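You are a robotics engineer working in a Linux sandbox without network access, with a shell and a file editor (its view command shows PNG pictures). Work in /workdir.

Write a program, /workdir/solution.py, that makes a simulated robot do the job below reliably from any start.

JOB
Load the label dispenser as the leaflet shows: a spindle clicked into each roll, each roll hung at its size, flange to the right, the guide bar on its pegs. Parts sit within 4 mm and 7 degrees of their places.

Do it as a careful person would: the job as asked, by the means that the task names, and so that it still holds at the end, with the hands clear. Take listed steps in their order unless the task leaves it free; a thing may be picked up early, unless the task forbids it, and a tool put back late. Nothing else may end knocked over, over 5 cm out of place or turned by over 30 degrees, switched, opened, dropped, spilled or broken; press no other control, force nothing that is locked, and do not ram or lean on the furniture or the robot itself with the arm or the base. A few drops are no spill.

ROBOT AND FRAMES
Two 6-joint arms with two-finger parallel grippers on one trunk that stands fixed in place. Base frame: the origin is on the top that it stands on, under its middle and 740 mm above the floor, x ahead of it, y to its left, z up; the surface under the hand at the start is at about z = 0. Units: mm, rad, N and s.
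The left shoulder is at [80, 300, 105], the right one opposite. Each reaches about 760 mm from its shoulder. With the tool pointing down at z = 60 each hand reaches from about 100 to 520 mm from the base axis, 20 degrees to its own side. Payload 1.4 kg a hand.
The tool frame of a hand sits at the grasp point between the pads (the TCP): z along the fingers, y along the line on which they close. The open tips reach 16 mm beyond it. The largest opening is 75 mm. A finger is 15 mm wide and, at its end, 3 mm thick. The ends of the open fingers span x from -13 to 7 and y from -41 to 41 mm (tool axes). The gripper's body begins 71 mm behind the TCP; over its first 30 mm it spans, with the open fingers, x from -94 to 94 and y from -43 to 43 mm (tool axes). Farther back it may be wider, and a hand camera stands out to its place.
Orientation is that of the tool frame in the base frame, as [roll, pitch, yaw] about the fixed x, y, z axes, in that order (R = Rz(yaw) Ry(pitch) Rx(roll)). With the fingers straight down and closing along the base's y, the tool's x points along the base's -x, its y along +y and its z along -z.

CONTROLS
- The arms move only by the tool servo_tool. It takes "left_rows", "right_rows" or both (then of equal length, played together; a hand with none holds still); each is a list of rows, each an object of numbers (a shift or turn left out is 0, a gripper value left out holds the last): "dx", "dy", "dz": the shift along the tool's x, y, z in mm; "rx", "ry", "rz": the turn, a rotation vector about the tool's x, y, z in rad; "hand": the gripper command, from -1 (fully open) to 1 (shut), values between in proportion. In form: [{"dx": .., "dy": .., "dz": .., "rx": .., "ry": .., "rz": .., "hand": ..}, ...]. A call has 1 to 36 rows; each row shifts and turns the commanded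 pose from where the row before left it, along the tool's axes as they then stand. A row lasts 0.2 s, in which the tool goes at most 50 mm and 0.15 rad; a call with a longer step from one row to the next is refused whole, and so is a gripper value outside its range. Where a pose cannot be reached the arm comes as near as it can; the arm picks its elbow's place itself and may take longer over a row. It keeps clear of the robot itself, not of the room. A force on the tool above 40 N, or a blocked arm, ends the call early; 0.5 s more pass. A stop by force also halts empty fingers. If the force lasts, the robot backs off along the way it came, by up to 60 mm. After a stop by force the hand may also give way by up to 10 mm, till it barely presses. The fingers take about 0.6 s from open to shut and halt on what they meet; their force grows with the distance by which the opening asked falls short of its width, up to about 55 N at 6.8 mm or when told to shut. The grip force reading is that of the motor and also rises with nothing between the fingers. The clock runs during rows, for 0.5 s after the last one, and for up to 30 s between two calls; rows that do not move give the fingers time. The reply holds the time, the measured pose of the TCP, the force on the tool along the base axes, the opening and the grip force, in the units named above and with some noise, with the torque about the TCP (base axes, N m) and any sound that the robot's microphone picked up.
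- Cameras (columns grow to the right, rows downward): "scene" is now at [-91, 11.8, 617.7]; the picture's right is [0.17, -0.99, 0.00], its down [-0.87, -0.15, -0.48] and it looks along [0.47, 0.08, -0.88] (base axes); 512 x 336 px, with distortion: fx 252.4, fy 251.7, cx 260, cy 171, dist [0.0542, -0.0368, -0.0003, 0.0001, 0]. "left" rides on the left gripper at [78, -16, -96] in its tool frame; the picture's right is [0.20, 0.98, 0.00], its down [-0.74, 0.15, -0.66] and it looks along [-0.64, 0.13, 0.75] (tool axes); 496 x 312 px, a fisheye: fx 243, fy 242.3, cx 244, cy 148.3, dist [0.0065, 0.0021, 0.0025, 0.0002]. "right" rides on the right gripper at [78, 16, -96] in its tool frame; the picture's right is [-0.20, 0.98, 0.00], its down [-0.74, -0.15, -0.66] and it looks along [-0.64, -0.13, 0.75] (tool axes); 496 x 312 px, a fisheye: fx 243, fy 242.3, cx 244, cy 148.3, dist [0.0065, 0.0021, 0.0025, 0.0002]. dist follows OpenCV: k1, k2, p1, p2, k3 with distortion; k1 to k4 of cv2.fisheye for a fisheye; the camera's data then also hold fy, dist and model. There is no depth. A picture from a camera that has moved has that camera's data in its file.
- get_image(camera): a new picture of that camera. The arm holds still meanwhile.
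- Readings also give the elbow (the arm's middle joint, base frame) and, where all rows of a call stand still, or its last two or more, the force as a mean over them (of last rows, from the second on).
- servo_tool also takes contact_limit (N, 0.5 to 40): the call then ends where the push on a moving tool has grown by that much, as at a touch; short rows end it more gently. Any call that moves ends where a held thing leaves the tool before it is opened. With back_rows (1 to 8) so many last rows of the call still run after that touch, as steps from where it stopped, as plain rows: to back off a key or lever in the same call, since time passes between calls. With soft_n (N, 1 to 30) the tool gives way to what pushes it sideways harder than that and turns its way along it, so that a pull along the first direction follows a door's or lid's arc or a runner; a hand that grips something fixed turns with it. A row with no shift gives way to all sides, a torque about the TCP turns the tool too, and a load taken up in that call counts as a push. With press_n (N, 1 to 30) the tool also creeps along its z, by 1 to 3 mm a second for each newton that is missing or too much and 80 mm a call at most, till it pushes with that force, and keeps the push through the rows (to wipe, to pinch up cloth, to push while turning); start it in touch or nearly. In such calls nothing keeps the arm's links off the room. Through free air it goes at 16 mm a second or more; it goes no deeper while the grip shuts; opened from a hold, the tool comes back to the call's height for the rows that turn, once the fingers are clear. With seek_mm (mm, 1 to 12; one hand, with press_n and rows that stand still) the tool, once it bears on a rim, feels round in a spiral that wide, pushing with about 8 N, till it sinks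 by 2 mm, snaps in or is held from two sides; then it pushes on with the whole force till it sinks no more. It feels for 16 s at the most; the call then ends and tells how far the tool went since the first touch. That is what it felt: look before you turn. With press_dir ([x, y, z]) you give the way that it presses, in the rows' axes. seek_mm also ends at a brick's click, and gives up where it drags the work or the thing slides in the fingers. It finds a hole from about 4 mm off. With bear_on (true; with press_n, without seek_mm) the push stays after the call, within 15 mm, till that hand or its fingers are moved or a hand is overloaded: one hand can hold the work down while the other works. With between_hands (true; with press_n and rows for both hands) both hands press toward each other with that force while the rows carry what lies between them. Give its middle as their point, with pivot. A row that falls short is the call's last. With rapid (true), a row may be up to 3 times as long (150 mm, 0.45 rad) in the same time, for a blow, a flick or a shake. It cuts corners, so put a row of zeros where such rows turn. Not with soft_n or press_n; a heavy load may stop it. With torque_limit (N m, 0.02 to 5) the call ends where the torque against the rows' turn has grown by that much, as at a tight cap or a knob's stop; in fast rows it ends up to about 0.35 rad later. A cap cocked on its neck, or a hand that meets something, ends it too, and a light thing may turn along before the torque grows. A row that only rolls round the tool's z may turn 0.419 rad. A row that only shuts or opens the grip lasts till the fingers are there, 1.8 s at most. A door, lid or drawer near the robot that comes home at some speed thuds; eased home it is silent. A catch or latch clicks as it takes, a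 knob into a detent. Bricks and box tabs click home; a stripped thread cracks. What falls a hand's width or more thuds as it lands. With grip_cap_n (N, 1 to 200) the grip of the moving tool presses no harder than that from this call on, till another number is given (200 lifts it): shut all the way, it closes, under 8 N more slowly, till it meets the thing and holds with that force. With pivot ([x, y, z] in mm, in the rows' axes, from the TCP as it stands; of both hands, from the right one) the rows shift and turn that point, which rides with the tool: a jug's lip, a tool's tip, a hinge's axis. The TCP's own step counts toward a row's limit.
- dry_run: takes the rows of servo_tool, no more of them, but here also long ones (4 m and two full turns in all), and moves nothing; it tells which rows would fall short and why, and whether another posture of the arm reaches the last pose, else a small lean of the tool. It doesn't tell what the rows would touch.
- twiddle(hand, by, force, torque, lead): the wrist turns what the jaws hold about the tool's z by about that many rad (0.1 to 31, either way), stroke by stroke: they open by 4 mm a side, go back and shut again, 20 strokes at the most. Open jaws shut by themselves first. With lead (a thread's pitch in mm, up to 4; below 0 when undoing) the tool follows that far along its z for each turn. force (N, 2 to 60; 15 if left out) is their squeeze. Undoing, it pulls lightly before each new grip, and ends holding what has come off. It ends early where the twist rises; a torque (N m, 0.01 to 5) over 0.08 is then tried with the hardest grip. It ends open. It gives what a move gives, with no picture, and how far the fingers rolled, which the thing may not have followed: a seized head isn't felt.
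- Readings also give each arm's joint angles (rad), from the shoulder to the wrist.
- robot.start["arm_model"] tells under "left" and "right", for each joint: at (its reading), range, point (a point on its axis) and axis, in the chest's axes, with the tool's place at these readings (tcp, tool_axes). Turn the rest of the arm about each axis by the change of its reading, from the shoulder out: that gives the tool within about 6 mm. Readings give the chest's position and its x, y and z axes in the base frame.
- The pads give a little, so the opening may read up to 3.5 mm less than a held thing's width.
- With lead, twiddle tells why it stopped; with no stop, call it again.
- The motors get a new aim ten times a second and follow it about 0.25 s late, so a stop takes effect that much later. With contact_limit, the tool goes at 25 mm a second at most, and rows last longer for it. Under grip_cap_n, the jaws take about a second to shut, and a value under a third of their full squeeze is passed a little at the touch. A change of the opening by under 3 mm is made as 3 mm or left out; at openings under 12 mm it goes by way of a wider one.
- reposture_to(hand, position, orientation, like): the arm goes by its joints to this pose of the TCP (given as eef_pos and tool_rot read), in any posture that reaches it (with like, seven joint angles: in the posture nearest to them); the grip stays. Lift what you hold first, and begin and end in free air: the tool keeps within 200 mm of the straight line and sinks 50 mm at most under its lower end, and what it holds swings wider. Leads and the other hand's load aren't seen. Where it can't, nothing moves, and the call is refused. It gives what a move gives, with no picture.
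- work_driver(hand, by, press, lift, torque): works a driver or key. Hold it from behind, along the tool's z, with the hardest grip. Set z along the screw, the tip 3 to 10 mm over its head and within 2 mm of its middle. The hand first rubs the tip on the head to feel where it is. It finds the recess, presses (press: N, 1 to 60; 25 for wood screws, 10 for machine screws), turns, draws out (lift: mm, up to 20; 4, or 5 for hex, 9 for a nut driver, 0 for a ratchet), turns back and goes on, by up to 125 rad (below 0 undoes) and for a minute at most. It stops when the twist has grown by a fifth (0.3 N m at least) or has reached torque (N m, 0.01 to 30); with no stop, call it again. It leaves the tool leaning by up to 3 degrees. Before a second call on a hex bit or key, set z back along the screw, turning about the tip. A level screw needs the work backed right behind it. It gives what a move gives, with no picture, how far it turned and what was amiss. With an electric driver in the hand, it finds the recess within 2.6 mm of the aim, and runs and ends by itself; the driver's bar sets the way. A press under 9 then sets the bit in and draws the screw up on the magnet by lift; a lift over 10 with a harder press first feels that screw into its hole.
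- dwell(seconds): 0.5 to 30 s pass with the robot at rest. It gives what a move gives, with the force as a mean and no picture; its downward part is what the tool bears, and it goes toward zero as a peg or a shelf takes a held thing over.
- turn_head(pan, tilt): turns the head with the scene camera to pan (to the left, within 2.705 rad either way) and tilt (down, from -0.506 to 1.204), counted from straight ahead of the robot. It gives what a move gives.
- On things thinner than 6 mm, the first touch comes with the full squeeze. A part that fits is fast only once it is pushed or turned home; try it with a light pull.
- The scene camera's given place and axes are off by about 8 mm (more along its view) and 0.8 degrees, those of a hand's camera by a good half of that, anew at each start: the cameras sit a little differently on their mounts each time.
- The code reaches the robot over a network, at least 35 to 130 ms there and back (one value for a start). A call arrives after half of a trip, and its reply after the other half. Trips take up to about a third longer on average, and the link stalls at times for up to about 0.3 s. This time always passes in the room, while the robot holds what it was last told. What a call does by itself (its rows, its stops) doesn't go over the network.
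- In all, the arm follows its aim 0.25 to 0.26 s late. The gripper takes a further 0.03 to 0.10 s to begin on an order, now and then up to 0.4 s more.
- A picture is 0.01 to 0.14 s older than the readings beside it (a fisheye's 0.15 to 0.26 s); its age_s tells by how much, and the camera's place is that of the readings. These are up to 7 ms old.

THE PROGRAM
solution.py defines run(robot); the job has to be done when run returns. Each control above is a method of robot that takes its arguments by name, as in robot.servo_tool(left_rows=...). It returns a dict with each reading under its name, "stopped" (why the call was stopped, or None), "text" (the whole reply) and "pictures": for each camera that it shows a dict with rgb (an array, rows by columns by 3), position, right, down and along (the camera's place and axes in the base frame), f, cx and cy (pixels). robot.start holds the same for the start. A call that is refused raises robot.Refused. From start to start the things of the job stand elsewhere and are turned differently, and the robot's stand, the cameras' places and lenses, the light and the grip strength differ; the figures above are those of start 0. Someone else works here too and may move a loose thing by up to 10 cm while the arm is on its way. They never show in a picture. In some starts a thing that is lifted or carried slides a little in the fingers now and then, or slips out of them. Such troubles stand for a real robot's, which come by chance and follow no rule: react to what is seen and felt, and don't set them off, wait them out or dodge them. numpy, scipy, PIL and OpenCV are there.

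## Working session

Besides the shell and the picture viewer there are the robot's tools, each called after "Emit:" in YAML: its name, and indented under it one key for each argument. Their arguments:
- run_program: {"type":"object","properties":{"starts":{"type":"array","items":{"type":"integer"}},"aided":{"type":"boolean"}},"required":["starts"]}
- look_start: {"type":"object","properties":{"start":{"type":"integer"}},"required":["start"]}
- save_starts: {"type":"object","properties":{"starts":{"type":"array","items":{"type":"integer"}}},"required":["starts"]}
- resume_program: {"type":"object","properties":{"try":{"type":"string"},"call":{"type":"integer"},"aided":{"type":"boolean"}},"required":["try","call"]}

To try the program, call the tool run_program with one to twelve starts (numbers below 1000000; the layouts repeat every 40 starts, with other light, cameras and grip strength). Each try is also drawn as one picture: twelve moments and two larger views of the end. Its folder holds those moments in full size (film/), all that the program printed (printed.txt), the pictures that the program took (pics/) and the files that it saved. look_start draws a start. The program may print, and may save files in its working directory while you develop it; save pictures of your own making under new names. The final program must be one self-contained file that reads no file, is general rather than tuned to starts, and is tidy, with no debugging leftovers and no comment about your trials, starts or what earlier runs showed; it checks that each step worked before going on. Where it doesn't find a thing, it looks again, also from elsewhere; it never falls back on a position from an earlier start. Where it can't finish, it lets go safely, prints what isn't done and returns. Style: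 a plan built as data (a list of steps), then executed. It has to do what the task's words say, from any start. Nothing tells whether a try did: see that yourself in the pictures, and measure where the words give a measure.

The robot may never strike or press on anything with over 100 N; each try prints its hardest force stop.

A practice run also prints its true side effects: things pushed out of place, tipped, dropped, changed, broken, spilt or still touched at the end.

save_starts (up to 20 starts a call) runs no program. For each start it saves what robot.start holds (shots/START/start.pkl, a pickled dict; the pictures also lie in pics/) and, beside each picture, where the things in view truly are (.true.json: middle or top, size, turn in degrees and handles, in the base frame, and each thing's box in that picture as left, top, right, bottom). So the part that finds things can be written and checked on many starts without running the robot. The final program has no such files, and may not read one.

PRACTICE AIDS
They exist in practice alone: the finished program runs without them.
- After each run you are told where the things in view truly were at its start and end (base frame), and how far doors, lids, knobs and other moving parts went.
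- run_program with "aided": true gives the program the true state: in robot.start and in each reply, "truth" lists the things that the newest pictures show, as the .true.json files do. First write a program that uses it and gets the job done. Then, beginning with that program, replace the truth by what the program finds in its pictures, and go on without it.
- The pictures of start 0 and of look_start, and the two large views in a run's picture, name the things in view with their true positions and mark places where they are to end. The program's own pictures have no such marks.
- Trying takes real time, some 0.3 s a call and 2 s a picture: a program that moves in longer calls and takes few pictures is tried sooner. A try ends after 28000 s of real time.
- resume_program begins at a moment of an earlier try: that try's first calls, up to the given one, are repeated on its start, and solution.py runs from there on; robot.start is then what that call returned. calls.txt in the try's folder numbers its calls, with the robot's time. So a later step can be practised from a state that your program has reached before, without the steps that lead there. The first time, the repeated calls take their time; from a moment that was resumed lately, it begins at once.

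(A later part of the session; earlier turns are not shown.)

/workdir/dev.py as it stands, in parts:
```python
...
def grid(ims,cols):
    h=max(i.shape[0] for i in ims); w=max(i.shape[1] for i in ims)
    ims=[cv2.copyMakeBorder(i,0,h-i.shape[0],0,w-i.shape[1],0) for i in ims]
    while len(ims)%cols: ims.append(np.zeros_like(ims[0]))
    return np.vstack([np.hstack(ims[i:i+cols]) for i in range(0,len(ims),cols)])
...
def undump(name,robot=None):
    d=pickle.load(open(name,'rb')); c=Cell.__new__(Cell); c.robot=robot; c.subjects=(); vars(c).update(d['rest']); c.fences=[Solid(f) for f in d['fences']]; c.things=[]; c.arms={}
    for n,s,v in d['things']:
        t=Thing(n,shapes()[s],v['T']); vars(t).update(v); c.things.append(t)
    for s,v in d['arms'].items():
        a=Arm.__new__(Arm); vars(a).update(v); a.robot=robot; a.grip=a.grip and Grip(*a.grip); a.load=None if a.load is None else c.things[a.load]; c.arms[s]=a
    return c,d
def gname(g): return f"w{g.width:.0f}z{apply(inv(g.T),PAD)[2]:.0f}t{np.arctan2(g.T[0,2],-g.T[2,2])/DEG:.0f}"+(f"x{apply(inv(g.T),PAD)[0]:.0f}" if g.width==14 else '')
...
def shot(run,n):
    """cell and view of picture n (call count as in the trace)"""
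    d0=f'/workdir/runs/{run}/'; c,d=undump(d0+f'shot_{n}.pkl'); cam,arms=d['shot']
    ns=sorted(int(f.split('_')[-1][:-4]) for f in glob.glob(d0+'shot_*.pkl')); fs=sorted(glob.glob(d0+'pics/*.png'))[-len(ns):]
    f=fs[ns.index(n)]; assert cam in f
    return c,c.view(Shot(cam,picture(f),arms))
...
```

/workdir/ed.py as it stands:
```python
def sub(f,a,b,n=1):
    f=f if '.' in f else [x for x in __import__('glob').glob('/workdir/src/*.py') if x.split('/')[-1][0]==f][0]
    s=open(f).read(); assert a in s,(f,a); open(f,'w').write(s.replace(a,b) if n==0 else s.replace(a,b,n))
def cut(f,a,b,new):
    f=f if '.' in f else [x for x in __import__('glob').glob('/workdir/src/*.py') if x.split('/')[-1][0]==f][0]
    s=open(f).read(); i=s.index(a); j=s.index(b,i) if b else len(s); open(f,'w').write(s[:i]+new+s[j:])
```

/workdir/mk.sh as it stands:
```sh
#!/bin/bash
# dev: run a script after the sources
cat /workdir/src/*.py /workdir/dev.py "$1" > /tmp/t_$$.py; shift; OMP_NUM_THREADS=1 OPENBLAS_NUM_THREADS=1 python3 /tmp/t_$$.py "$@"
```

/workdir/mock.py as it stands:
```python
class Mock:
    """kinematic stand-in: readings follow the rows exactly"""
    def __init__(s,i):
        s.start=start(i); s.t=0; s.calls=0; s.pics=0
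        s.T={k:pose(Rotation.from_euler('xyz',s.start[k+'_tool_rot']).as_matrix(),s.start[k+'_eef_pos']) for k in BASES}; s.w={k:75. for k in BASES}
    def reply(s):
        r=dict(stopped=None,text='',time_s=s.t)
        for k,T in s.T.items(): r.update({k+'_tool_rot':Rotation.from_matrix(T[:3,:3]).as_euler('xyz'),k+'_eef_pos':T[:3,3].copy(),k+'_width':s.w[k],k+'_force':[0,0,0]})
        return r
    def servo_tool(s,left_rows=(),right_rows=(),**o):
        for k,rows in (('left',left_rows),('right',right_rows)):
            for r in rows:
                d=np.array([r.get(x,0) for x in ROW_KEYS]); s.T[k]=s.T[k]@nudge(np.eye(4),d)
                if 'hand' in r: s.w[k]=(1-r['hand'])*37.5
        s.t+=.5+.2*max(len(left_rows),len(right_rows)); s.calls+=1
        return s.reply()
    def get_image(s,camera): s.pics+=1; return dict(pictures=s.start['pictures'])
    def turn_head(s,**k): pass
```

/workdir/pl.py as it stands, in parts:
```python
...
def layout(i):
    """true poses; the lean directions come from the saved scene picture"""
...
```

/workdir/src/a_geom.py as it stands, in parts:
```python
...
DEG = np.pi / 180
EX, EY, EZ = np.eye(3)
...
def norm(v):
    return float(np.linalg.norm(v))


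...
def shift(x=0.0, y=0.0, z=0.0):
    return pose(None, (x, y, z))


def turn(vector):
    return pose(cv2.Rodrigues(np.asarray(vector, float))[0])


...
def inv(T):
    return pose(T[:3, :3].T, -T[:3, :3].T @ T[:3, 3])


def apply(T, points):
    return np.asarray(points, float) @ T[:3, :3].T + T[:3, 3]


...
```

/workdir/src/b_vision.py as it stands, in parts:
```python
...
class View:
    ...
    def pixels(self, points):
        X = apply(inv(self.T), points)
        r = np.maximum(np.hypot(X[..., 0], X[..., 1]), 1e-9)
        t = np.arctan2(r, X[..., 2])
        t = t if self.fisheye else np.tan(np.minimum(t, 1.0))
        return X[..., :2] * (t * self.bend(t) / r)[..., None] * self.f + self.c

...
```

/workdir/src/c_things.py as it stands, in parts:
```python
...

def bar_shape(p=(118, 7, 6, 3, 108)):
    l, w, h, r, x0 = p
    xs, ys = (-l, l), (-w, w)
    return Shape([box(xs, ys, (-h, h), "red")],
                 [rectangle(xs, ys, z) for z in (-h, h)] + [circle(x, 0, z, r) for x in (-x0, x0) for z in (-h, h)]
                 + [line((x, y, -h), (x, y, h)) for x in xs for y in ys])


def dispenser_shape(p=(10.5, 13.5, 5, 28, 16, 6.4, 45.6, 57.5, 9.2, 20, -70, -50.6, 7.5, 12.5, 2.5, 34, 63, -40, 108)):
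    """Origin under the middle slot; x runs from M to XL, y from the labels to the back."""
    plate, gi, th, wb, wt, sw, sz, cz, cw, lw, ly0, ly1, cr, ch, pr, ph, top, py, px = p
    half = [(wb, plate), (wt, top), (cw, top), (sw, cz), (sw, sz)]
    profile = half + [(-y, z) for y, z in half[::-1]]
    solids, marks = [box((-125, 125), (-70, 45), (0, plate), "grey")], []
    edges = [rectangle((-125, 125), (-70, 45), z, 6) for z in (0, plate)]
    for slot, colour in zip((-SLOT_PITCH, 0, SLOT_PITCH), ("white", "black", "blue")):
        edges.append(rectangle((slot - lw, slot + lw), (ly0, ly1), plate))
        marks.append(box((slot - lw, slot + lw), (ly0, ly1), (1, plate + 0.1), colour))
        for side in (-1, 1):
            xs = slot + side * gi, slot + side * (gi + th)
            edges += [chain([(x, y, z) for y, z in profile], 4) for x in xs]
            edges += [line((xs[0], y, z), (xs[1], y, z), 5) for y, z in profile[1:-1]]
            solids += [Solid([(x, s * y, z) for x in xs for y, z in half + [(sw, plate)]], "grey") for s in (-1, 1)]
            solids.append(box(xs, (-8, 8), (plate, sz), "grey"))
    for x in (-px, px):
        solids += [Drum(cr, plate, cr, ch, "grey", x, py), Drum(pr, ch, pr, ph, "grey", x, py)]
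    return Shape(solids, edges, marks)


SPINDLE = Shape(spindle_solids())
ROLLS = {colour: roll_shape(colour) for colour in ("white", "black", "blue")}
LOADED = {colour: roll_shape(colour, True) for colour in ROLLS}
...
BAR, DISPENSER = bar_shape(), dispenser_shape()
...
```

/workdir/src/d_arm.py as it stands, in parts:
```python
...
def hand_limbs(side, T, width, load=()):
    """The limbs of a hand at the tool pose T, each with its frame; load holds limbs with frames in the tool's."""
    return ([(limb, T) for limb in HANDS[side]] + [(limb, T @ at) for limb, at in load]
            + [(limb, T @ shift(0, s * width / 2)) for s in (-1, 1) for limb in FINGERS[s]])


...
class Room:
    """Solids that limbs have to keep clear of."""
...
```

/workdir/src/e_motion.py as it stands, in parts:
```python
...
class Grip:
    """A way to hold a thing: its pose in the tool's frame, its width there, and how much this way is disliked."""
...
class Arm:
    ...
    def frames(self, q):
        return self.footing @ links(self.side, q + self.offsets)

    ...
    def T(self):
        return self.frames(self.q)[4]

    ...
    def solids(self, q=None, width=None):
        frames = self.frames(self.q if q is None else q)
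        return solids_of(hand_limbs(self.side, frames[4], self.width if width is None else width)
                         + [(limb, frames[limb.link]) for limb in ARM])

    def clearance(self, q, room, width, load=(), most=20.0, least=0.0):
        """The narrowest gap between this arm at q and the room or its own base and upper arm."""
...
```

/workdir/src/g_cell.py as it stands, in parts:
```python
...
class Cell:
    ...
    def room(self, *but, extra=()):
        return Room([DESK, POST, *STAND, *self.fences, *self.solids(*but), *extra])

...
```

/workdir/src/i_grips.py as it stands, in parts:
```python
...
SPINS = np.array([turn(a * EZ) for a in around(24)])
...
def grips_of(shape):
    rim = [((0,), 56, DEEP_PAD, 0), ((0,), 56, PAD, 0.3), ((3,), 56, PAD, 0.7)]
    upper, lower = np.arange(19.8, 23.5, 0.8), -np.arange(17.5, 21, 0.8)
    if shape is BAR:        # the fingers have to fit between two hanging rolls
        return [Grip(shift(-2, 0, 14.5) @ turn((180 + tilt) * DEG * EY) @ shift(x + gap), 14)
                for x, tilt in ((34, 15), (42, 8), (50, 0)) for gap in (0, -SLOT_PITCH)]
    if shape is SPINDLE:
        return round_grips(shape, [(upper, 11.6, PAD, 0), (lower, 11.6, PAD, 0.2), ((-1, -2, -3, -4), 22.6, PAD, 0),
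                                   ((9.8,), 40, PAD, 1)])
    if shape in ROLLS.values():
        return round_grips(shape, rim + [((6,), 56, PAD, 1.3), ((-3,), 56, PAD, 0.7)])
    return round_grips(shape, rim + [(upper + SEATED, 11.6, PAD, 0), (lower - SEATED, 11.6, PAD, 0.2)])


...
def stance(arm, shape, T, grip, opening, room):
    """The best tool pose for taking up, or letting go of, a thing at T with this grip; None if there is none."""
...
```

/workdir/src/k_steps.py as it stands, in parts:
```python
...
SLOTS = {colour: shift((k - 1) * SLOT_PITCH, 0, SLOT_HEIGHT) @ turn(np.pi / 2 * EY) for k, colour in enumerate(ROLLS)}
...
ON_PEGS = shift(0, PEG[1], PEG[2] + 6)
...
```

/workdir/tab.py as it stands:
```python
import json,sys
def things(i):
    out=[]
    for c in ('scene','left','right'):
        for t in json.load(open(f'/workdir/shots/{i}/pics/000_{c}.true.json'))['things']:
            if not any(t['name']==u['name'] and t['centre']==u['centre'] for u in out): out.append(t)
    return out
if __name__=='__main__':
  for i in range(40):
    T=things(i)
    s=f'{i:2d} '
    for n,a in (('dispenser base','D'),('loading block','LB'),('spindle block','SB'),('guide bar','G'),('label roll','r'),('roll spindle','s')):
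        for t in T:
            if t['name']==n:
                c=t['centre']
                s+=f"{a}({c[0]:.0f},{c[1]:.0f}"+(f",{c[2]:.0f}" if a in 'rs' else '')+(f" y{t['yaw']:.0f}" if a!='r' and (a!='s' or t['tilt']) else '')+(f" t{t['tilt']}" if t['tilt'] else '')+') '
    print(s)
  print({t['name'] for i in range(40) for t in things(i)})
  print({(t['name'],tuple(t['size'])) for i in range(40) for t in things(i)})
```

```bash
cd /workdir && grep -n -A200 -m1 "== put the guide" runs/017_start3/trace.txt | cut -c1-130 | cut -d- -f2- | head -90; grep -A40 "c606 p606" runs/017_start0/trace.txt | head -32 | cut -c1-130
```

```text
260:[756s c454 p454] == put the guide bar on its pegs
[761s c457 p457]   sight guide bar 0.89 [169.67 -61.12   6.73] 0
[761s c457 p457] == put the guide bar on its pegs
[761s c457 p457] guide bar take R w14z5t-8x-44 tilt8 c1.1
[767s c461 p461]   sight guide bar 0.9 [172.13 -62.49   6.86] 2
[772s c465 p461]   shut right 13.1
[778s c469 p469]   in hand 0.81 [-1.67 -0.49  4.43  3.15  0.75 -0.35]
[778s c469 p469] == put the guide bar on its pegs
[778s c469 p469] TROUBLE no grip serves to move the guide bar
[789s c476 p476]   sight dispenser 0.73 [344.07 -27.39   0.12] 0
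[789s c476 p476]   sight loading block 0.87 [234.15 201.38   0.35] 0
[789s c476 p476]   sight spindle block 0.79 [ 259.61 -245.74   -0.04] 0
[789s c476 p476]   sight white roll 0.57 [349.85  45.71  51.64] 91
[789s c476 p476]   sight black roll 0.41 [326.26 -24.16  51.56] 90
[789s c476 p476]   sight blue roll 0.56 [339.49 -97.98  50.85] 89
[789s c476 p476]   sight black roll 0.49 [365.79 -31.84  26.24] 131
[789s c476 p476] == hang roll L at its size
[799s c479 p476]    lower [-0.33 -0.14 16.16] [-0.1 -0.5  1.7]
[801s c480 p476]    lower [0.53 0.85 7.45] [-1.3  0.7  1.5]
[802s c481 p476]    lower [-0.35  0.11 -0.94] [-0.3 -0.1  2.1]
[810s c486 p486]   sight dispenser 0.76 [343.49 -29.16  -0.46] 0
[810s c486 p486]   sight black roll 0.52 [344.85 -27.44  41.43] 90
[810s c486 p486] == hang roll L at its size
[814s c489 p489]   sight dispenser 0.7 [345.03 -29.7    0.15] 0
[814s c489 p489]   sight black roll 0.62 [345.32 -29.93  46.64] 88
[814s c489 p489] == hang roll L at its size
[814s c489 p489] black roll take L w56z-1t-105 tilt18 c1.3
[828s c494 p494]   sight dispenser 0.7 [343.07 -28.84   0.23] 0
[828s c494 p494]   sight black roll 0.62 [342.75 -31.06  49.47] 90
[837s c501 p494]   shut left 54.5
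[841s c505 p505]   in hand 0.82 [ 2.11  0.31 -3.26 -0.19  1.91 -0.77]
[841s c505 p505] == hang roll L at its size
[841s c505 p505] black roll put L w56z3t-107 tilt17 c1.0
[844s c508 p508]   in hand 0.82 [ 0.16 -0.06 -0.24 -0.02 -0.01 -0.06]
[844s c508 p508]   sight dispenser 0.8 [344.45 -26.98   0.69] 0
[847s c511 p511]   in hand 0.82 [ 0.05  0.04 -0.09  0.03 -0.08  0.11]
[847s c511 p511]   sight dispenser 0.83 [345.01 -26.78   1.23] 0
[853s c516 p511]       glide [ 1.   -0.94  0.51 -0.47 -0.17  0.06]
[854s c517 p511]       glide [-0.76 -0.79  1.05 -0.01 -0.22 -0.18]
[854s c518 p511]       glide [-0.18 -0.11  0.89 -0.06 -0.11 -0.1 ]
[856s c519 p511]    lower [-0.43  0.4  31.  ] [ 3.2 -4.   1.4]
[857s c520 p511]    lower [-0.02  1.24 23.16] [ 1.7 -2.2  0.3]
[859s c521 p511]    lower [ 0.18  0.23 13.45] [ 0.2 -1.2  1.2]
[861s c522 p511]    lower [-1.65  0.46  4.75] [ 1.4 -0.5  1.2]
[862s c523 p511]    lower [ 0.36  1.36 -0.83] [-0.7  1.3  2.4]
[866s c527 p527]   sight dispenser 0.7 [344.91 -27.4    1.01] 0
[866s c527 p527]   sight black roll 0.67 [345.   -26.    51.77] 90
[866s c527 p527] == put the guide bar on its pegs
[876s c531 p531]   sight guide bar 0.69 [200.06 -32.98   6.31] 0
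[876s c531 p531] == put the guide bar on its pegs
[876s c531 p531] guide bar take L w14z5t-8x-44 tilt8 c1.4
[887s c536 p536]   sight guide bar 0.76 [190.2  -72.01   5.02] 1
[887s c536 p536] == put the guide bar on its pegs
[887s c536 p536] guide bar take L w14z5t-8x-44 tilt8 c2.2
[890s c539 p539]   sight guide bar 0.9 [190.77 -69.82   5.88] 1
[897s c544 p539]   shut left 12.9
[901s c548 p548]   in hand 0.79 [ 4.15  0.98  3.22 -2.35  1.05  0.03]
[901s c548 p548] == put the guide bar on its pegs
[901s c548 p548] guide bar put L w14z8t-9x40 tilt10 c3.1
[904s c551 p551]   in hand 0.76 [ 1.26 -0.27 -1.73 -0.6   1.65 -0.2 ]
[904s c551 p551]   sight dispenser 0.69 [344.31 -26.7    0.6 ] 0
[911s c556 p551]       glide [-0.23 -1.06  1.18 -0.15 -0.06  0.03]
[912s c557 p551]       glide [ 0.73  0.42 -0.24 -0.03  0.04  0.24]
[913s c558 p551]       glide [-0.62  0.08 -0.64  0.15  0.02  0.  ]
[915s c559 p551]    lower [ 0.69 -0.74  4.45] [ 5.2 -5.7  5.7]
[916s c560 p551]    lower [ 0.99 -0.28  1.42] [ 2.5 -3.2  5.4]
[917s c561 p551]    lower [ 1.08 -0.49  1.28] [-4.6  4.1  0.5]
[922s c565 p565]   sight dispenser 0.48 [344.98 -26.72   1.12] 0
[922s c565 p565]   sight guide bar 0.7 [312.09 -20.97  20.43] 0
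[922s c565 p565] == put the guide bar on its pegs
[922s c565 p565] TROUBLE no grip serves to move the guide bar
[931s c571 p571]   sight dispenser 0.59 [343.98 -27.62   0.13] 0
[931s c571 p571]   sight loading block 0.87 [234.18 201.36   0.35] 0
[931s c571 p571]   sight spindle block 0.79 [ 259.59 -245.72   -0.03] 0
[931s c571 p571]   sight guide bar 0.53 [318.29 -32.92  20.  ] 2
[931s c571 p571]   sight white roll 0.57 [349.91  45.77  51.57] 92
[931s c571 p571]   sight black roll 0.4 [344.12 -27.69  51.37] 89
[931s c571 p571]   sight blue roll 0.49 [339.38 -98.28  51.03] 88
[931s c571 p571]   sight black roll 0.52 [348.22 -46.29  32.28] 152
[931s c571 p571] == hang roll L at its size
[939s c574 p574]   sight dispenser 0.63 [343.38 -26.39   0.37] 0
[939s c574 p574]   sight black roll 0.46 [354.08 -34.86  28.43] 137
[939s c574 p574] == hang roll L at its size
[943s c577 p577]   sight dispenser 0.57 [344.1  -27.1    0.01] 0
[943s c577 p577]   sight black roll 0.44 [351.9  -39.08  25.75] 145
[943s c577 p577] TROUBLE the black roll is not where it was
[952s c583 p583]   sight dispenser 0.68 [343.93 -27.61   0.12] 0
[952s c583 p583]   sight loading block 0.87 [234.15 201.4    0.34] 0
[952s c583 p583]   sight spindle block 0.79 [ 259.61 -245.72   -0.04] 0
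[952s c583 p583]   sight guide bar 0.53 [318.53 -32.77  19.79] 3
[1002s c606 p606]   in hand 0.82 [ 1.36 -0.43  0.62  2.93 -1.78 -0.31]
[1002s c606 p606] == put the guide bar on its pegs
[1002s c606 p606] guide bar put L w14z7t-6x43 tilt7 c1.4
[1009s c609 p609]   in hand 0.77 [ 3.33 -0.16 -1.63  0.08 -0.87  0.1 ]
[1009s c609 p609]   sight dispenser 0.7 [300.86  24.94   0.25] 0
[1016s c614 p609]       glide [-0.34  0.78  0.08 -0.02  0.23 -0.17]
[1017s c615 p609]       glide [ 0.39 -0.9  -0.17 -0.11 -0.07 -0.03]
[1018s c616 p609]       glide [-0.89  0.21  0.39  0.17  0.06 -0.05]
[1019s c617 p609]       glide [-0.03  0.48  0.38  0.05  0.11  0.12]
[1020s c618 p609]    lower [ 1.5  -2.71  2.45] [ 1.9 -2.9  3.8]
[1022s c619 p609]    lower [ 1.57 -2.72  1.58] [-1.3  1.5  3.1]
[1023s c620 p609]    lower [ 0.8  -3.19  1.4 ] [0.4 0.3 5.6]
[1024s c621 p609]    lower [ 0.7  -2.79  1.31] [0.1 0.5 5.3]
[1028s c625 p625]   sight dispenser 0.54 [302.56  26.05   0.46] 0
[1028s c625 p625]   sight guide bar 0.77 [272.06  17.53  17.52] 0
[1028s c625 p625] == put the guide bar on its pegs
[1028s c625 p625] TROUBLE no grip serves to move the guide bar
[1037s c631 p631]   sight dispenser 0.57 [301.99  25.64   0.25] 0
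[1037s c631 p631]   sight loading block 0.88 [255.47 265.96   0.05] 0
[1037s c631 p631]   sight spindle block 0.87 [ 309.41 -150.6    -0.27] 0
[1037s c631 p631]   sight guide bar 0.74 [276.55  18.18  20.59] 0
[1037s c631 p631]   sight white roll 0.5 [295.87  98.51  52.57] 92
[1037s c631 p631]   sight black roll 0.3 [302.39  24.94  50.91] 89
[1037s c631 p631]   sight blue roll 0.48 [308.36 -44.67  51.73] 89
[1037s c631 p631]   sight black roll 0.53 [  59.48 -236.73   24.46] 129
```

```bash
cd /workdir && cat > t.py <<'E'
ims=[]
for run,n in (('017_start3',551),('017_start3',565),('017_start0',609),('017_start0',625)):
    c,v=shot(run,n)
    im=cv2.resize(np.clip(v.rgb,0,255).astype(np.uint8)[...,::-1],None,fx=2,fy=2,interpolation=cv2.INTER_CUBIC)
    ims.append(im[:,200:860])
cv2.imwrite('v/a.png',grid(ims,2))
E
./mk.sh t.py
```

```text
(no output)
```

View /workdir/v/a.png

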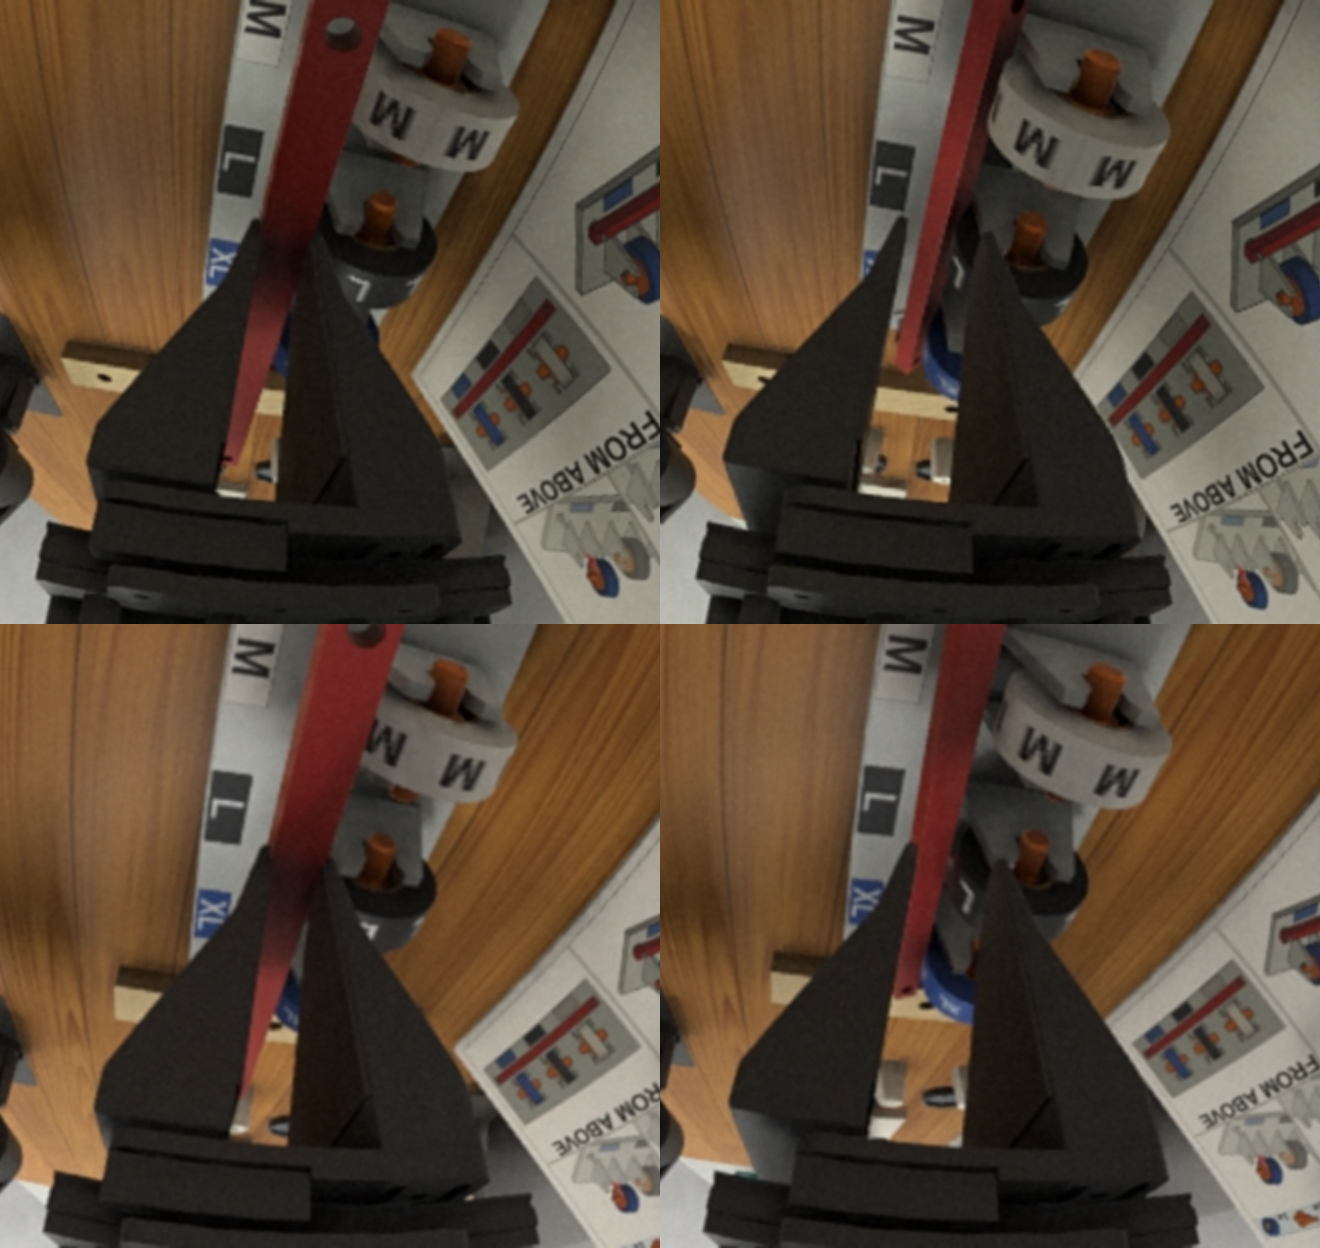

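```bash
cd /workdir && cat > t.py <<'E'
L=[]
for run in ('017_start0','017_start3'):
  for f in glob.glob(f'runs/{run}/shot_*.pkl'):
    n=int(f.split('_')[-1][:-4]); c,d=undump(f); cam,arms=d['shot']
    if cam=='scene' or not c.calibrated: continue
    a=c.arms[cam]; eye=a.frames(arms[cam][0])[4]@a.mount
    for s in (-1,1):
        P=apply(c['dispenser'].T,(s*108,-40,28)); p=apply(inv(eye),P)
        if p[2]>0 and abs(p[0]/p[2])<1 and -0.6<p[1]/p[2]<0.0: L.append((norm(p),run,n,s))
ims=[]
for dist,run,n,s in sorted(L)[:12]:
    c,v=shot(run,n); T=c['dispenser'].T@shift(s*108,-40,24)
    u=v.pixels(T[:3,3]).round().astype(int); u=np.clip(u,30,v.size-30); raw=v.rgb
    im=cv2.resize(np.clip(raw[u[1]-30:u[1]+30,u[0]-30:u[0]+30]*1.3,0,255).astype(np.uint8)[...,::-1],None,fx=5,fy=5,interpolation=cv2.INTER_CUBIC)
    cv2.putText(im,f'{run[-1]} {n} {dist:.0f}',(3,14),0,.5,(0,255,255)); ims.append(im)
cv2.imwrite('v/a.png',grid(ims,4))
E
./mk.sh t.py
```

```text
(no output)
```

View /workdir/v/a.png

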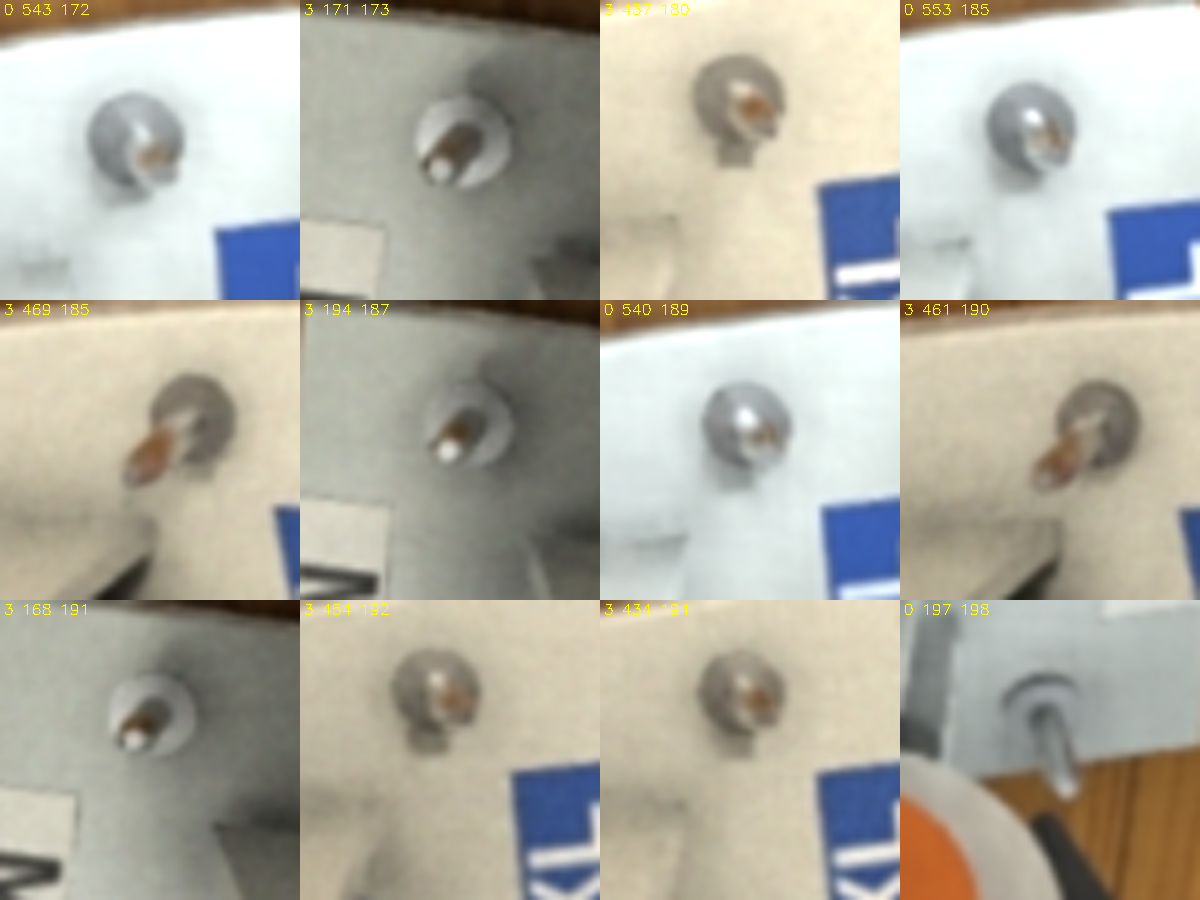

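```bash
cd /workdir && python3 - <<'E'
from ed import *
sub('c','p=(118, 7, 6, 3, 108)','p=(118, 7, 6, 3.2, 108)')
sub('c','7.5, 12.5, 2.5, 34, 63','7.5, 12.5, 2.8, 33, 63')
cut('i','    if shape is BAR: ','    if shape is SPINDLE:','''    if shape is BAR:        # at a hole, where the fingers pass the hanging rolls
        return [Grip(shift(1, 0, 16) @ turn((180 + tilt) * DEG * EY) @ shift(side * 107, 0, 4.2 - 6 * abs(np.sin(tilt * DEG))),
                     14, cost) for side, tilt, cost in ((1, 0, 0), (1, -15, 0.2), (1, -30, 0.5), (-1, 30, 0.5), (-1, 40, 0.8))]
''')
E
cat > t.py <<'E'
for run,n in (('017_start0',553),('017_start3',454)):
    c,d=undump(f'runs/{run}/cell_{n}.pkl'); bar=c['guide bar']; room=c.room(bar); D=c['dispenser'].T
    for side in (1,-1):
      for tilt in (-40,-30,-15,0,15,30,40):
        g=Grip(shift(1, 0, 16) @ turn((180 + tilt) * DEG * EY) @ shift(side * 107, 0, 4.2 - 6 * abs(np.sin(tilt * DEG))),14)
        out=[]
        for sp in SPINS[::12]:
            T=D@ON_PEGS@sp@inv(g.T)
            out.append((round(min(Room(c.solids(bar)).clearance(hand_limbs('left',shift(0,0,h)@T,21),20,-99) for h in (5,10,30)),1),apply(inv(D),(T@c.arms['left'].mount)[:3,3]).round()))
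        print(side,tilt,out,[ (s[0],[bool(x) and round(x.cost,1) for x in (stance(a,BAR,bar.T,g,g.opening,room),stance(a,BAR,D@shift(0,0,1.5)@ON_PEGS,g,g.release,room))]) for s,a in c.arms.items()])
E
./mk.sh t.py
```

```text
1 -40 [(np.float64(-12.7), array([-92., -57., 147.])), (np.float64(-14.0), array([ 92., -23., 147.]))] [('l', [False, False]), ('r', [False, False])]
1 -30 [(np.float64(-13.5), array([-115.,  -57.,  147.])), (np.float64(-13.0), array([115., -23., 147.]))] [('l', [np.float64(2.7), False]), ('r', [False, False])]
1 -15 [(np.float64(-12.9), array([-148.,  -57.,  139.])), (np.float64(-12.8), array([148., -23., 139.]))] [('l', [np.float64(2.1), False]), ('r', [np.float64(2.2), False])]
1 0 [(np.float64(-10.2), array([-179.,  -57.,  123.])), (np.float64(-10.2), array([179., -23., 123.]))] [('l', [False, False]), ('r', [np.float64(1.9), False])]
1 15 [(np.float64(-3.8), array([-204.,  -57.,  102.])), (np.float64(-2.5), array([204., -23., 102.]))] [('l', [False, False]), ('r', [np.float64(1.9), False])]
1 30 [(np.float64(4.7), array([-223.,  -57.,   76.])), (np.float64(4.8), array([223., -23.,  76.]))] [('l', [False, np.float64(1.7)]), ('r', [np.float64(2.2), np.float64(1.7)])]
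1 40 [(np.float64(6.8), array([-232.,  -57.,   55.])), (np.float64(6.8), array([232., -23.,  55.]))] [('l', [False, np.float64(2.0)]), ('r', [False, np.float64(2.0)])]
-1 -40 [(np.float64(5.0), array([122., -57., 147.])), (np.float64(-3.3), array([-122.,  -23.,  147.]))] [('l', [False, False]), ('r', [False, np.float64(2.1)])]
-1 -30 [(np.float64(6.8), array([ 99., -57., 147.])), (np.float64(6.8), array([-99., -23., 147.]))] [('l', [False, np.float64(1.9)]), ('r', [np.float64(3.2), np.float64(1.9)])]
-1 -15 [(np.float64(6.8), array([ 66., -57., 139.])), (np.float64(6.8), array([-66., -23., 139.]))] [('l', [False, False]), ('r', [False, False])]
-1 0 [(np.float64(6.8), array([ 35., -57., 123.])), (np.float64(6.8), array([-35., -23., 123.]))] [('l', [np.float64(1.9), False]), ('r', [False, False])]
-1 15 [(np.float64(-1.1), array([ 10., -57., 102.])), (np.float64(-1.7), array([-10., -23., 102.]))] [('l', [np.float64(1.9), False]), ('r', [False, False])]
-1 30 [(np.float64(-10.7), array([ -9., -57.,  76.])), (np.float64(-12.3), array([  9., -23.,  76.]))] [('l', [np.float64(2.2), False]), ('r', [np.float64(2.2), False])]
-1 40 [(np.float64(-12.7), array([-18., -57.,  55.])), (np.float64(-12.9), array([ 18., -23.,  55.]))] [('l', [np.float64(2.5), False]), ('r', [np.float64(2.5), False])]
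1 -40 [(np.float64(-12.8), array([-91., -54., 154.])), (np.float64(-13.9), array([ 91., -26., 154.]))] [('l', [False, False]), ('r', [False, False])]
1 -30 [(np.float64(-13.6), array([-114.,  -54.,  154.])), (np.float64(-12.9), array([114., -26., 154.]))] [('l', [False, False]), ('r', [np.float64(2.9), False])]
1 -15 [(np.float64(-12.7), array([-149.,  -54.,  146.])), (np.float64(-12.0), array([149., -26., 146.]))] [('l', [np.float64(2.6), False]), ('r', [np.float64(2.4), False])]
1 0 [(np.float64(-10.1), array([-182.,  -54.,  129.])), (np.float64(-9.5), array([182., -26., 129.]))] [('l', [np.float64(2.1), False]), ('r', [np.float64(2.3), False])]
1 15 [(np.float64(-3.4), array([-209.,  -54.,  107.])), (np.float64(-3.0), array([209., -26., 107.]))] [('l', [np.float64(2.2), False]), ('r', [np.float64(2.4), False])]
1 30 [(np.float64(4.7), array([-229.,  -54.,   79.])), (np.float64(4.7), array([229., -26.,  79.]))] [('l', [np.float64(2.5), np.float64(1.7)]), ('r', [np.float64(2.7), np.float64(1.7)])]
1 40 [(np.float64(6.8), array([-238.,  -54.,   58.])), (np.float64(6.8), array([238., -26.,  58.]))] [('l', [False, np.float64(2.0)]), ('r', [np.float64(3.0), np.float64(2.0)])]
-1 -40 [(np.float64(-1.6), array([123., -54., 154.])), (np.float64(-0.7), array([-123.,  -26.,  154.]))] [('l', [False, False]), ('r', [False, False])]
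-1 -30 [(np.float64(6.8), array([100., -54., 154.])), (np.float64(6.8), array([-100.,  -26.,  154.]))] [('l', [False, np.float64(1.8)]), ('r', [False, np.float64(1.8)])]
-1 -15 [(np.float64(6.8), array([ 65., -54., 146.])), (np.float64(6.8), array([-65., -26., 146.]))] [('l', [False, np.float64(1.9)]), ('r', [np.float64(2.4), np.float64(1.9)])]
-1 0 [(np.float64(6.8), array([ 32., -54., 129.])), (np.float64(6.8), array([-32., -26., 129.]))] [('l', [False, False]), ('r', [np.float64(2.1), False])]
-1 15 [(np.float64(-1.2), array([  5., -54., 107.])), (np.float64(-1.6), array([ -5., -26., 107.]))] [('l', [np.float64(2.4), False]), ('r', [np.float64(2.2), False])]
-1 30 [(np.float64(-10.9), array([-15., -54.,  79.])), (np.float64(-11.1), array([ 15., -26.,  79.]))] [('l', [np.float64(2.6), False]), ('r', [np.float64(2.4), False])]
-1 40 [(np.float64(-12.2), array([-24., -54.,  58.])), (np.float64(-13.0), array([ 24., -26.,  58.]))] [('l', [np.float64(2.9), False]), ('r', [np.float64(2.8), False])]
```

```bash
cd /workdir && cat pl.py dry.py && python3 - <<'E'
from ed import *
cut('i','    if shape is BAR: ','    if shape is SPINDLE:','''    if shape is BAR:        # at a hole, where the fingers pass the hanging rolls
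        return [Grip(shift(1, 0, 16) @ turn((180 + tilt) * DEG * EY) @ shift(x, 0, 4.2 - 6 * abs(np.sin(tilt * DEG))), 14,
                     abs(tilt) / 100) for x, tilts in ((108, (22, 30, 40)), (-107, (8, 0, -10, -20, -30))) for tilt in tilts]
''')
E
```

```text
exec(open('/workdir/mock.py').read())
sys.path.insert(0,'/workdir')
from tab import things as alltruth
def layout(i):
    """true poses; the lean directions come from the saved scene picture"""
    f=f'/workdir/lay/{i}.pkl'
    r=Mock(i)
    if os.path.exists(f): c=undump(f,r)[0]
    else:
        c=Cell(r); sh=Shot('scene',r.start['pictures']['scene'],{s:(a.q,75) for s,a in c.arms.items()}); c.fences=fences(c.view(sh)); c.fences[1]=box((-400,900),(640,900),(0,900))
        c.things=[]; rolls=list(ROLLS); T=alltruth(i)
        for t in T:
            P=shift(*t['centre'])@turn(t['yaw']*DEG*EZ); n=t['name']
            if n=='dispenser base': c.things.append(Thing('dispenser',DISPENSER,P@shift(0,12.5,-32)))
            if 'block' in n: c.things.append(Thing(n,LOADING_BLOCK if n[0]=='l' else SPINDLE_BLOCK,P@shift(0,0,-9)@turn(np.pi/2*EZ)))
            if n=='guide bar': c.things.append(Thing(n,BAR,P))
            if 'cone' in n: c.things.append(Thing(n,CONE if 'holder' in n else DISH,P))
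        for t in T:
            p=np.array(t['centre'],float); n=t['name']
            if n=='label roll':
                k=rolls.pop(0); B=Room(c.solids()); opts=[frame(p,heading(a,t['tilt']*DEG)) for a in around(72)]
                P=max(opts,key=lambda P:B.clearance([(l,P) for l in limbs_of(ROLLS[k])],99,-99)); c.things.append(Thing(k+' roll',ROLLS[k],P))
            if n=='roll spindle':
                w=c.view(sh); opts=[frame(p,heading(a,t['tilt']*DEG)) for a in around(36)]
                P=max(opts,key=lambda P:match(w,SPINDLE,P,25)[0]); c.things.append(Thing('spindle',SPINDLE,P))
        os.makedirs('/workdir/lay',exist_ok=True); dump(c,f)
    for a in c.arms.values(): a.move([HOME])
    for t in c.things: t.near=True
    return c
exec(open('/workdir/mock.py').read())
sys.path.insert(0,'/workdir')
from tab import things as alltruth
def layout(i):
    """true poses; the lean directions come from the saved scene picture"""
    f=f'/workdir/lay/{i}.pkl'
    r=Mock(i)
    if os.path.exists(f): c=undump(f,r)[0]
    else:
        c=Cell(r); sh=Shot('scene',r.start['pictures']['scene'],{s:(a.q,75) for s,a in c.arms.items()}); c.fences=fences(c.view(sh)); c.fences[1]=box((-400,900),(640,900),(0,900))
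        c.things=[]; rolls=list(ROLLS); T=alltruth(i)
        for t in T:
            P=shift(*t['centre'])@turn(t['yaw']*DEG*EZ); n=t['name']
            if n=='dispenser base': c.things.append(Thing('dispenser',DISPENSER,P@shift(0,12.5,-32)))
            if 'block' in n: c.things.append(Thing(n,LOADING_BLOCK if n[0]=='l' else SPINDLE_BLOCK,P@shift(0,0,-9)@turn(np.pi/2*EZ)))
            if n=='guide bar': c.things.append(Thing(n,BAR,P))
            if 'cone' in n: c.things.append(Thing(n,CONE if 'holder' in n else DISH,P))
        for t in T:
            p=np.array(t['centre'],float); n=t['name']
            if n=='label roll':
                k=rolls.pop(0); B=Room(c.solids()); opts=[frame(p,heading(a,t['tilt']*DEG)) for a in around(72)]
                P=max(opts,key=lambda P:B.clearance([(l,P) for l in limbs_of(ROLLS[k])],99,-99)); c.things.append(Thing(k+' roll',ROLLS[k],P))
            if n=='roll spindle':
                w=c.view(sh); opts=[frame(p,heading(a,t['tilt']*DEG)) for a in around(36)]
                P=max(opts,key=lambda P:match(w,SPINDLE,P,25)[0]); c.things.append(Thing('spindle',SPINDLE,P))
        os.makedirs('/workdir/lay',exist_ok=True); dump(c,f)
    for a in c.arms.values(): a.move([HOME])
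    for t in c.things: t.near=True
    return c
def dry(c,thing,goal):
    out=[]
    for _ in range(8):
        try: step=Planner(c,thing,goal).next_step()
        except Trouble as e: out.append('FAIL'); break
        out.append(say(c,thing,step))
        try:
            if isinstance(step,Meeting):
                g=step.giver; t=c.other(g); c.park(t); c.go(g,step.posture); t.open_to(step.taken.opening); T=g.T@step.between; c.go(t,t.solve(T@shift(0,0,-BACK))); t.glide(T); t.open_to(step.taken.width); t.load,t.grip=thing,step.taken; let_go(g); c.park(g)
            elif not c.holder(thing):
                a=step.arm; a.open_to(step.grip.opening); hover(c,a,step.T@shift(0,0,-BACK)); a.glide(step.T); a.open_to(step.grip.width); a.load,a.grip=thing,step.grip; a.glide(shift(0,0,LIFT)@a.T)
            else:
                a=step.arm; hover(c,a,shift(0,0,LIFT)@step.T); a.glide(step.T); thing.T=a.T@a.grip.T; let_go(a); break
        except Trouble as e: out.append('FAIL '+str(e)); break
    for a in c.arms.values(): a.load=None; a.move([HOME])
    thing.T=goal.pose(); return ' > '.join(out)
for i in map(int,sys.argv[1:]):
    c=layout(i); t0=time.time(); print('==',i)
    LB=c['loading block']; D=c['dispenser']
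    for k,colour in enumerate(ROLLS):
        r=c[colour+' roll']; holes=[shift(x,0,28) for x in (0,-80,80)]
        free=[h for h in holes if all(norm((t.T-LB.T@h)[:2,3])>59 for t in c.things if t.shape in ROLLS.values() and t is not r)] or holes
        print(' roll',dry(c,r,Goal(LB,free[0],8)),round(time.time()-t0)); r.T=frame(r.T[:3,3],EZ)
        s=c['spindle']; print(' spin',round(s.T[2,2],1),dry(c,s,Goal(r,shift(0,0,5),40)),round(time.time()-t0)); c.things.remove(s); r.shape=LOADED[colour]
        print(' hang',dry(c,r,Goal(D,shift(72*k-72,0,SLOT_HEIGHT)@turn(np.pi/2*EY),42)),round(time.time()-t0))
    print(' bar',dry(c,c['guide bar'],Goal(D,shift(0,-40,36.5),14)),round(time.time()-t0))
```

```bash
cd /workdir && cat pl.py > t.py && cat >> t.py <<'E'
for i in range(40):
    c=layout(i); D=c['dispenser']
    for colour in ROLLS:
        r=c[colour+' roll']; r.shape=LOADED[colour]; r.T=D.T@SLOTS[colour]
    c.things=[t for t in c.things if t.shape is not SPINDLE]
    bar=c['guide bar']; room=c.room(bar); out=[]; nt=npu=0
    for g in grips_of(BAR):
        for s,a in c.arms.items():
            t,p=stance(a,BAR,bar.T,g,g.opening,room),stance(a,BAR,D.T@shift(0,0,1.5)@ON_PEGS,g,g.release,room)
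            nt+=bool(t); npu+=bool(p)
            if t and p: out.append(f"{s[0]}{gname(g)[5:]}:{t.cost+p.cost:.1f}")
    print(i,bar.T[:3,3].round(),round(np.arctan2(bar.T[1,0],bar.T[0,0])/DEG),nt,npu,*out)
E
time ./mk.sh t.py
```

```text
Traceback (most recent call last):
  File "/tmp/t_4661.py", line 1958, in <module>
    c=layout(i); D=c['dispenser']
  File "/tmp/t_4661.py", line 1954, in layout
    for a in c.arms.values(): a.move([HOME])
                              ~~~~~~^^^^^^^^
  File "/tmp/t_4661.py", line 671, in move
    rows, at, lag = [], self.q, self.aim - self.q - self.sag
                                                    ^^^^^^^^
AttributeError: 'Arm' object has no attribute 'sag'

real	0m0.721s
user	0m0.656s
sys	0m0.047s
```

```bash
cd /workdir && cat mock.py; rm -rf lay; time ./mk.sh t.py
```

```text
class Mock:
    """kinematic stand-in: readings follow the rows exactly"""
    def __init__(s,i):
        s.start=start(i); s.t=0; s.calls=0; s.pics=0
        s.T={k:pose(Rotation.from_euler('xyz',s.start[k+'_tool_rot']).as_matrix(),s.start[k+'_eef_pos']) for k in BASES}; s.w={k:75. for k in BASES}
    def reply(s):
        r=dict(stopped=None,text='',time_s=s.t)
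        for k,T in s.T.items(): r.update({k+'_tool_rot':Rotation.from_matrix(T[:3,:3]).as_euler('xyz'),k+'_eef_pos':T[:3,3].copy(),k+'_width':s.w[k],k+'_force':[0,0,0]})
        return r
    def servo_tool(s,left_rows=(),right_rows=(),**o):
        for k,rows in (('left',left_rows),('right',right_rows)):
            for r in rows:
                d=np.array([r.get(x,0) for x in ROW_KEYS]); s.T[k]=s.T[k]@nudge(np.eye(4),d)
                if 'hand' in r: s.w[k]=(1-r['hand'])*37.5
        s.t+=.5+.2*max(len(left_rows),len(right_rows)); s.calls+=1
        return s.reply()
    def get_image(s,camera): s.pics+=1; return dict(pictures=s.start['pictures'])
    def turn_head(s,**k): passTraceback (most recent call last):
  File "/tmp/t_4681.py", line 1958, in <module>
    c=layout(i); D=c['dispenser']
  File "/tmp/t_4681.py", line 1954, in layout
    for a in c.arms.values(): a.move([HOME])
                              ~~~~~~^^^^^^^^
  File "/tmp/t_4681.py", line 678, in move
    stopped = self.send(rows + [{}])
  File "/tmp/t_4681.py", line 663, in send
    self.read(reply)
    ~~~~~~~~~^^^^^^^
  File "/tmp/t_4681.py", line 613, in read
    self.readings = [list(reply[f"{self.side}_{name}"]) for name in ("eef_pos", "tool_rot", "joint angles")]
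                          ~~~~~^^^^^^^^^^^^^^^^^^^^^^^
KeyError: 'left_joint angles'

real	0m1.074s
user	0m0.983s
sys	0m0.072s
```

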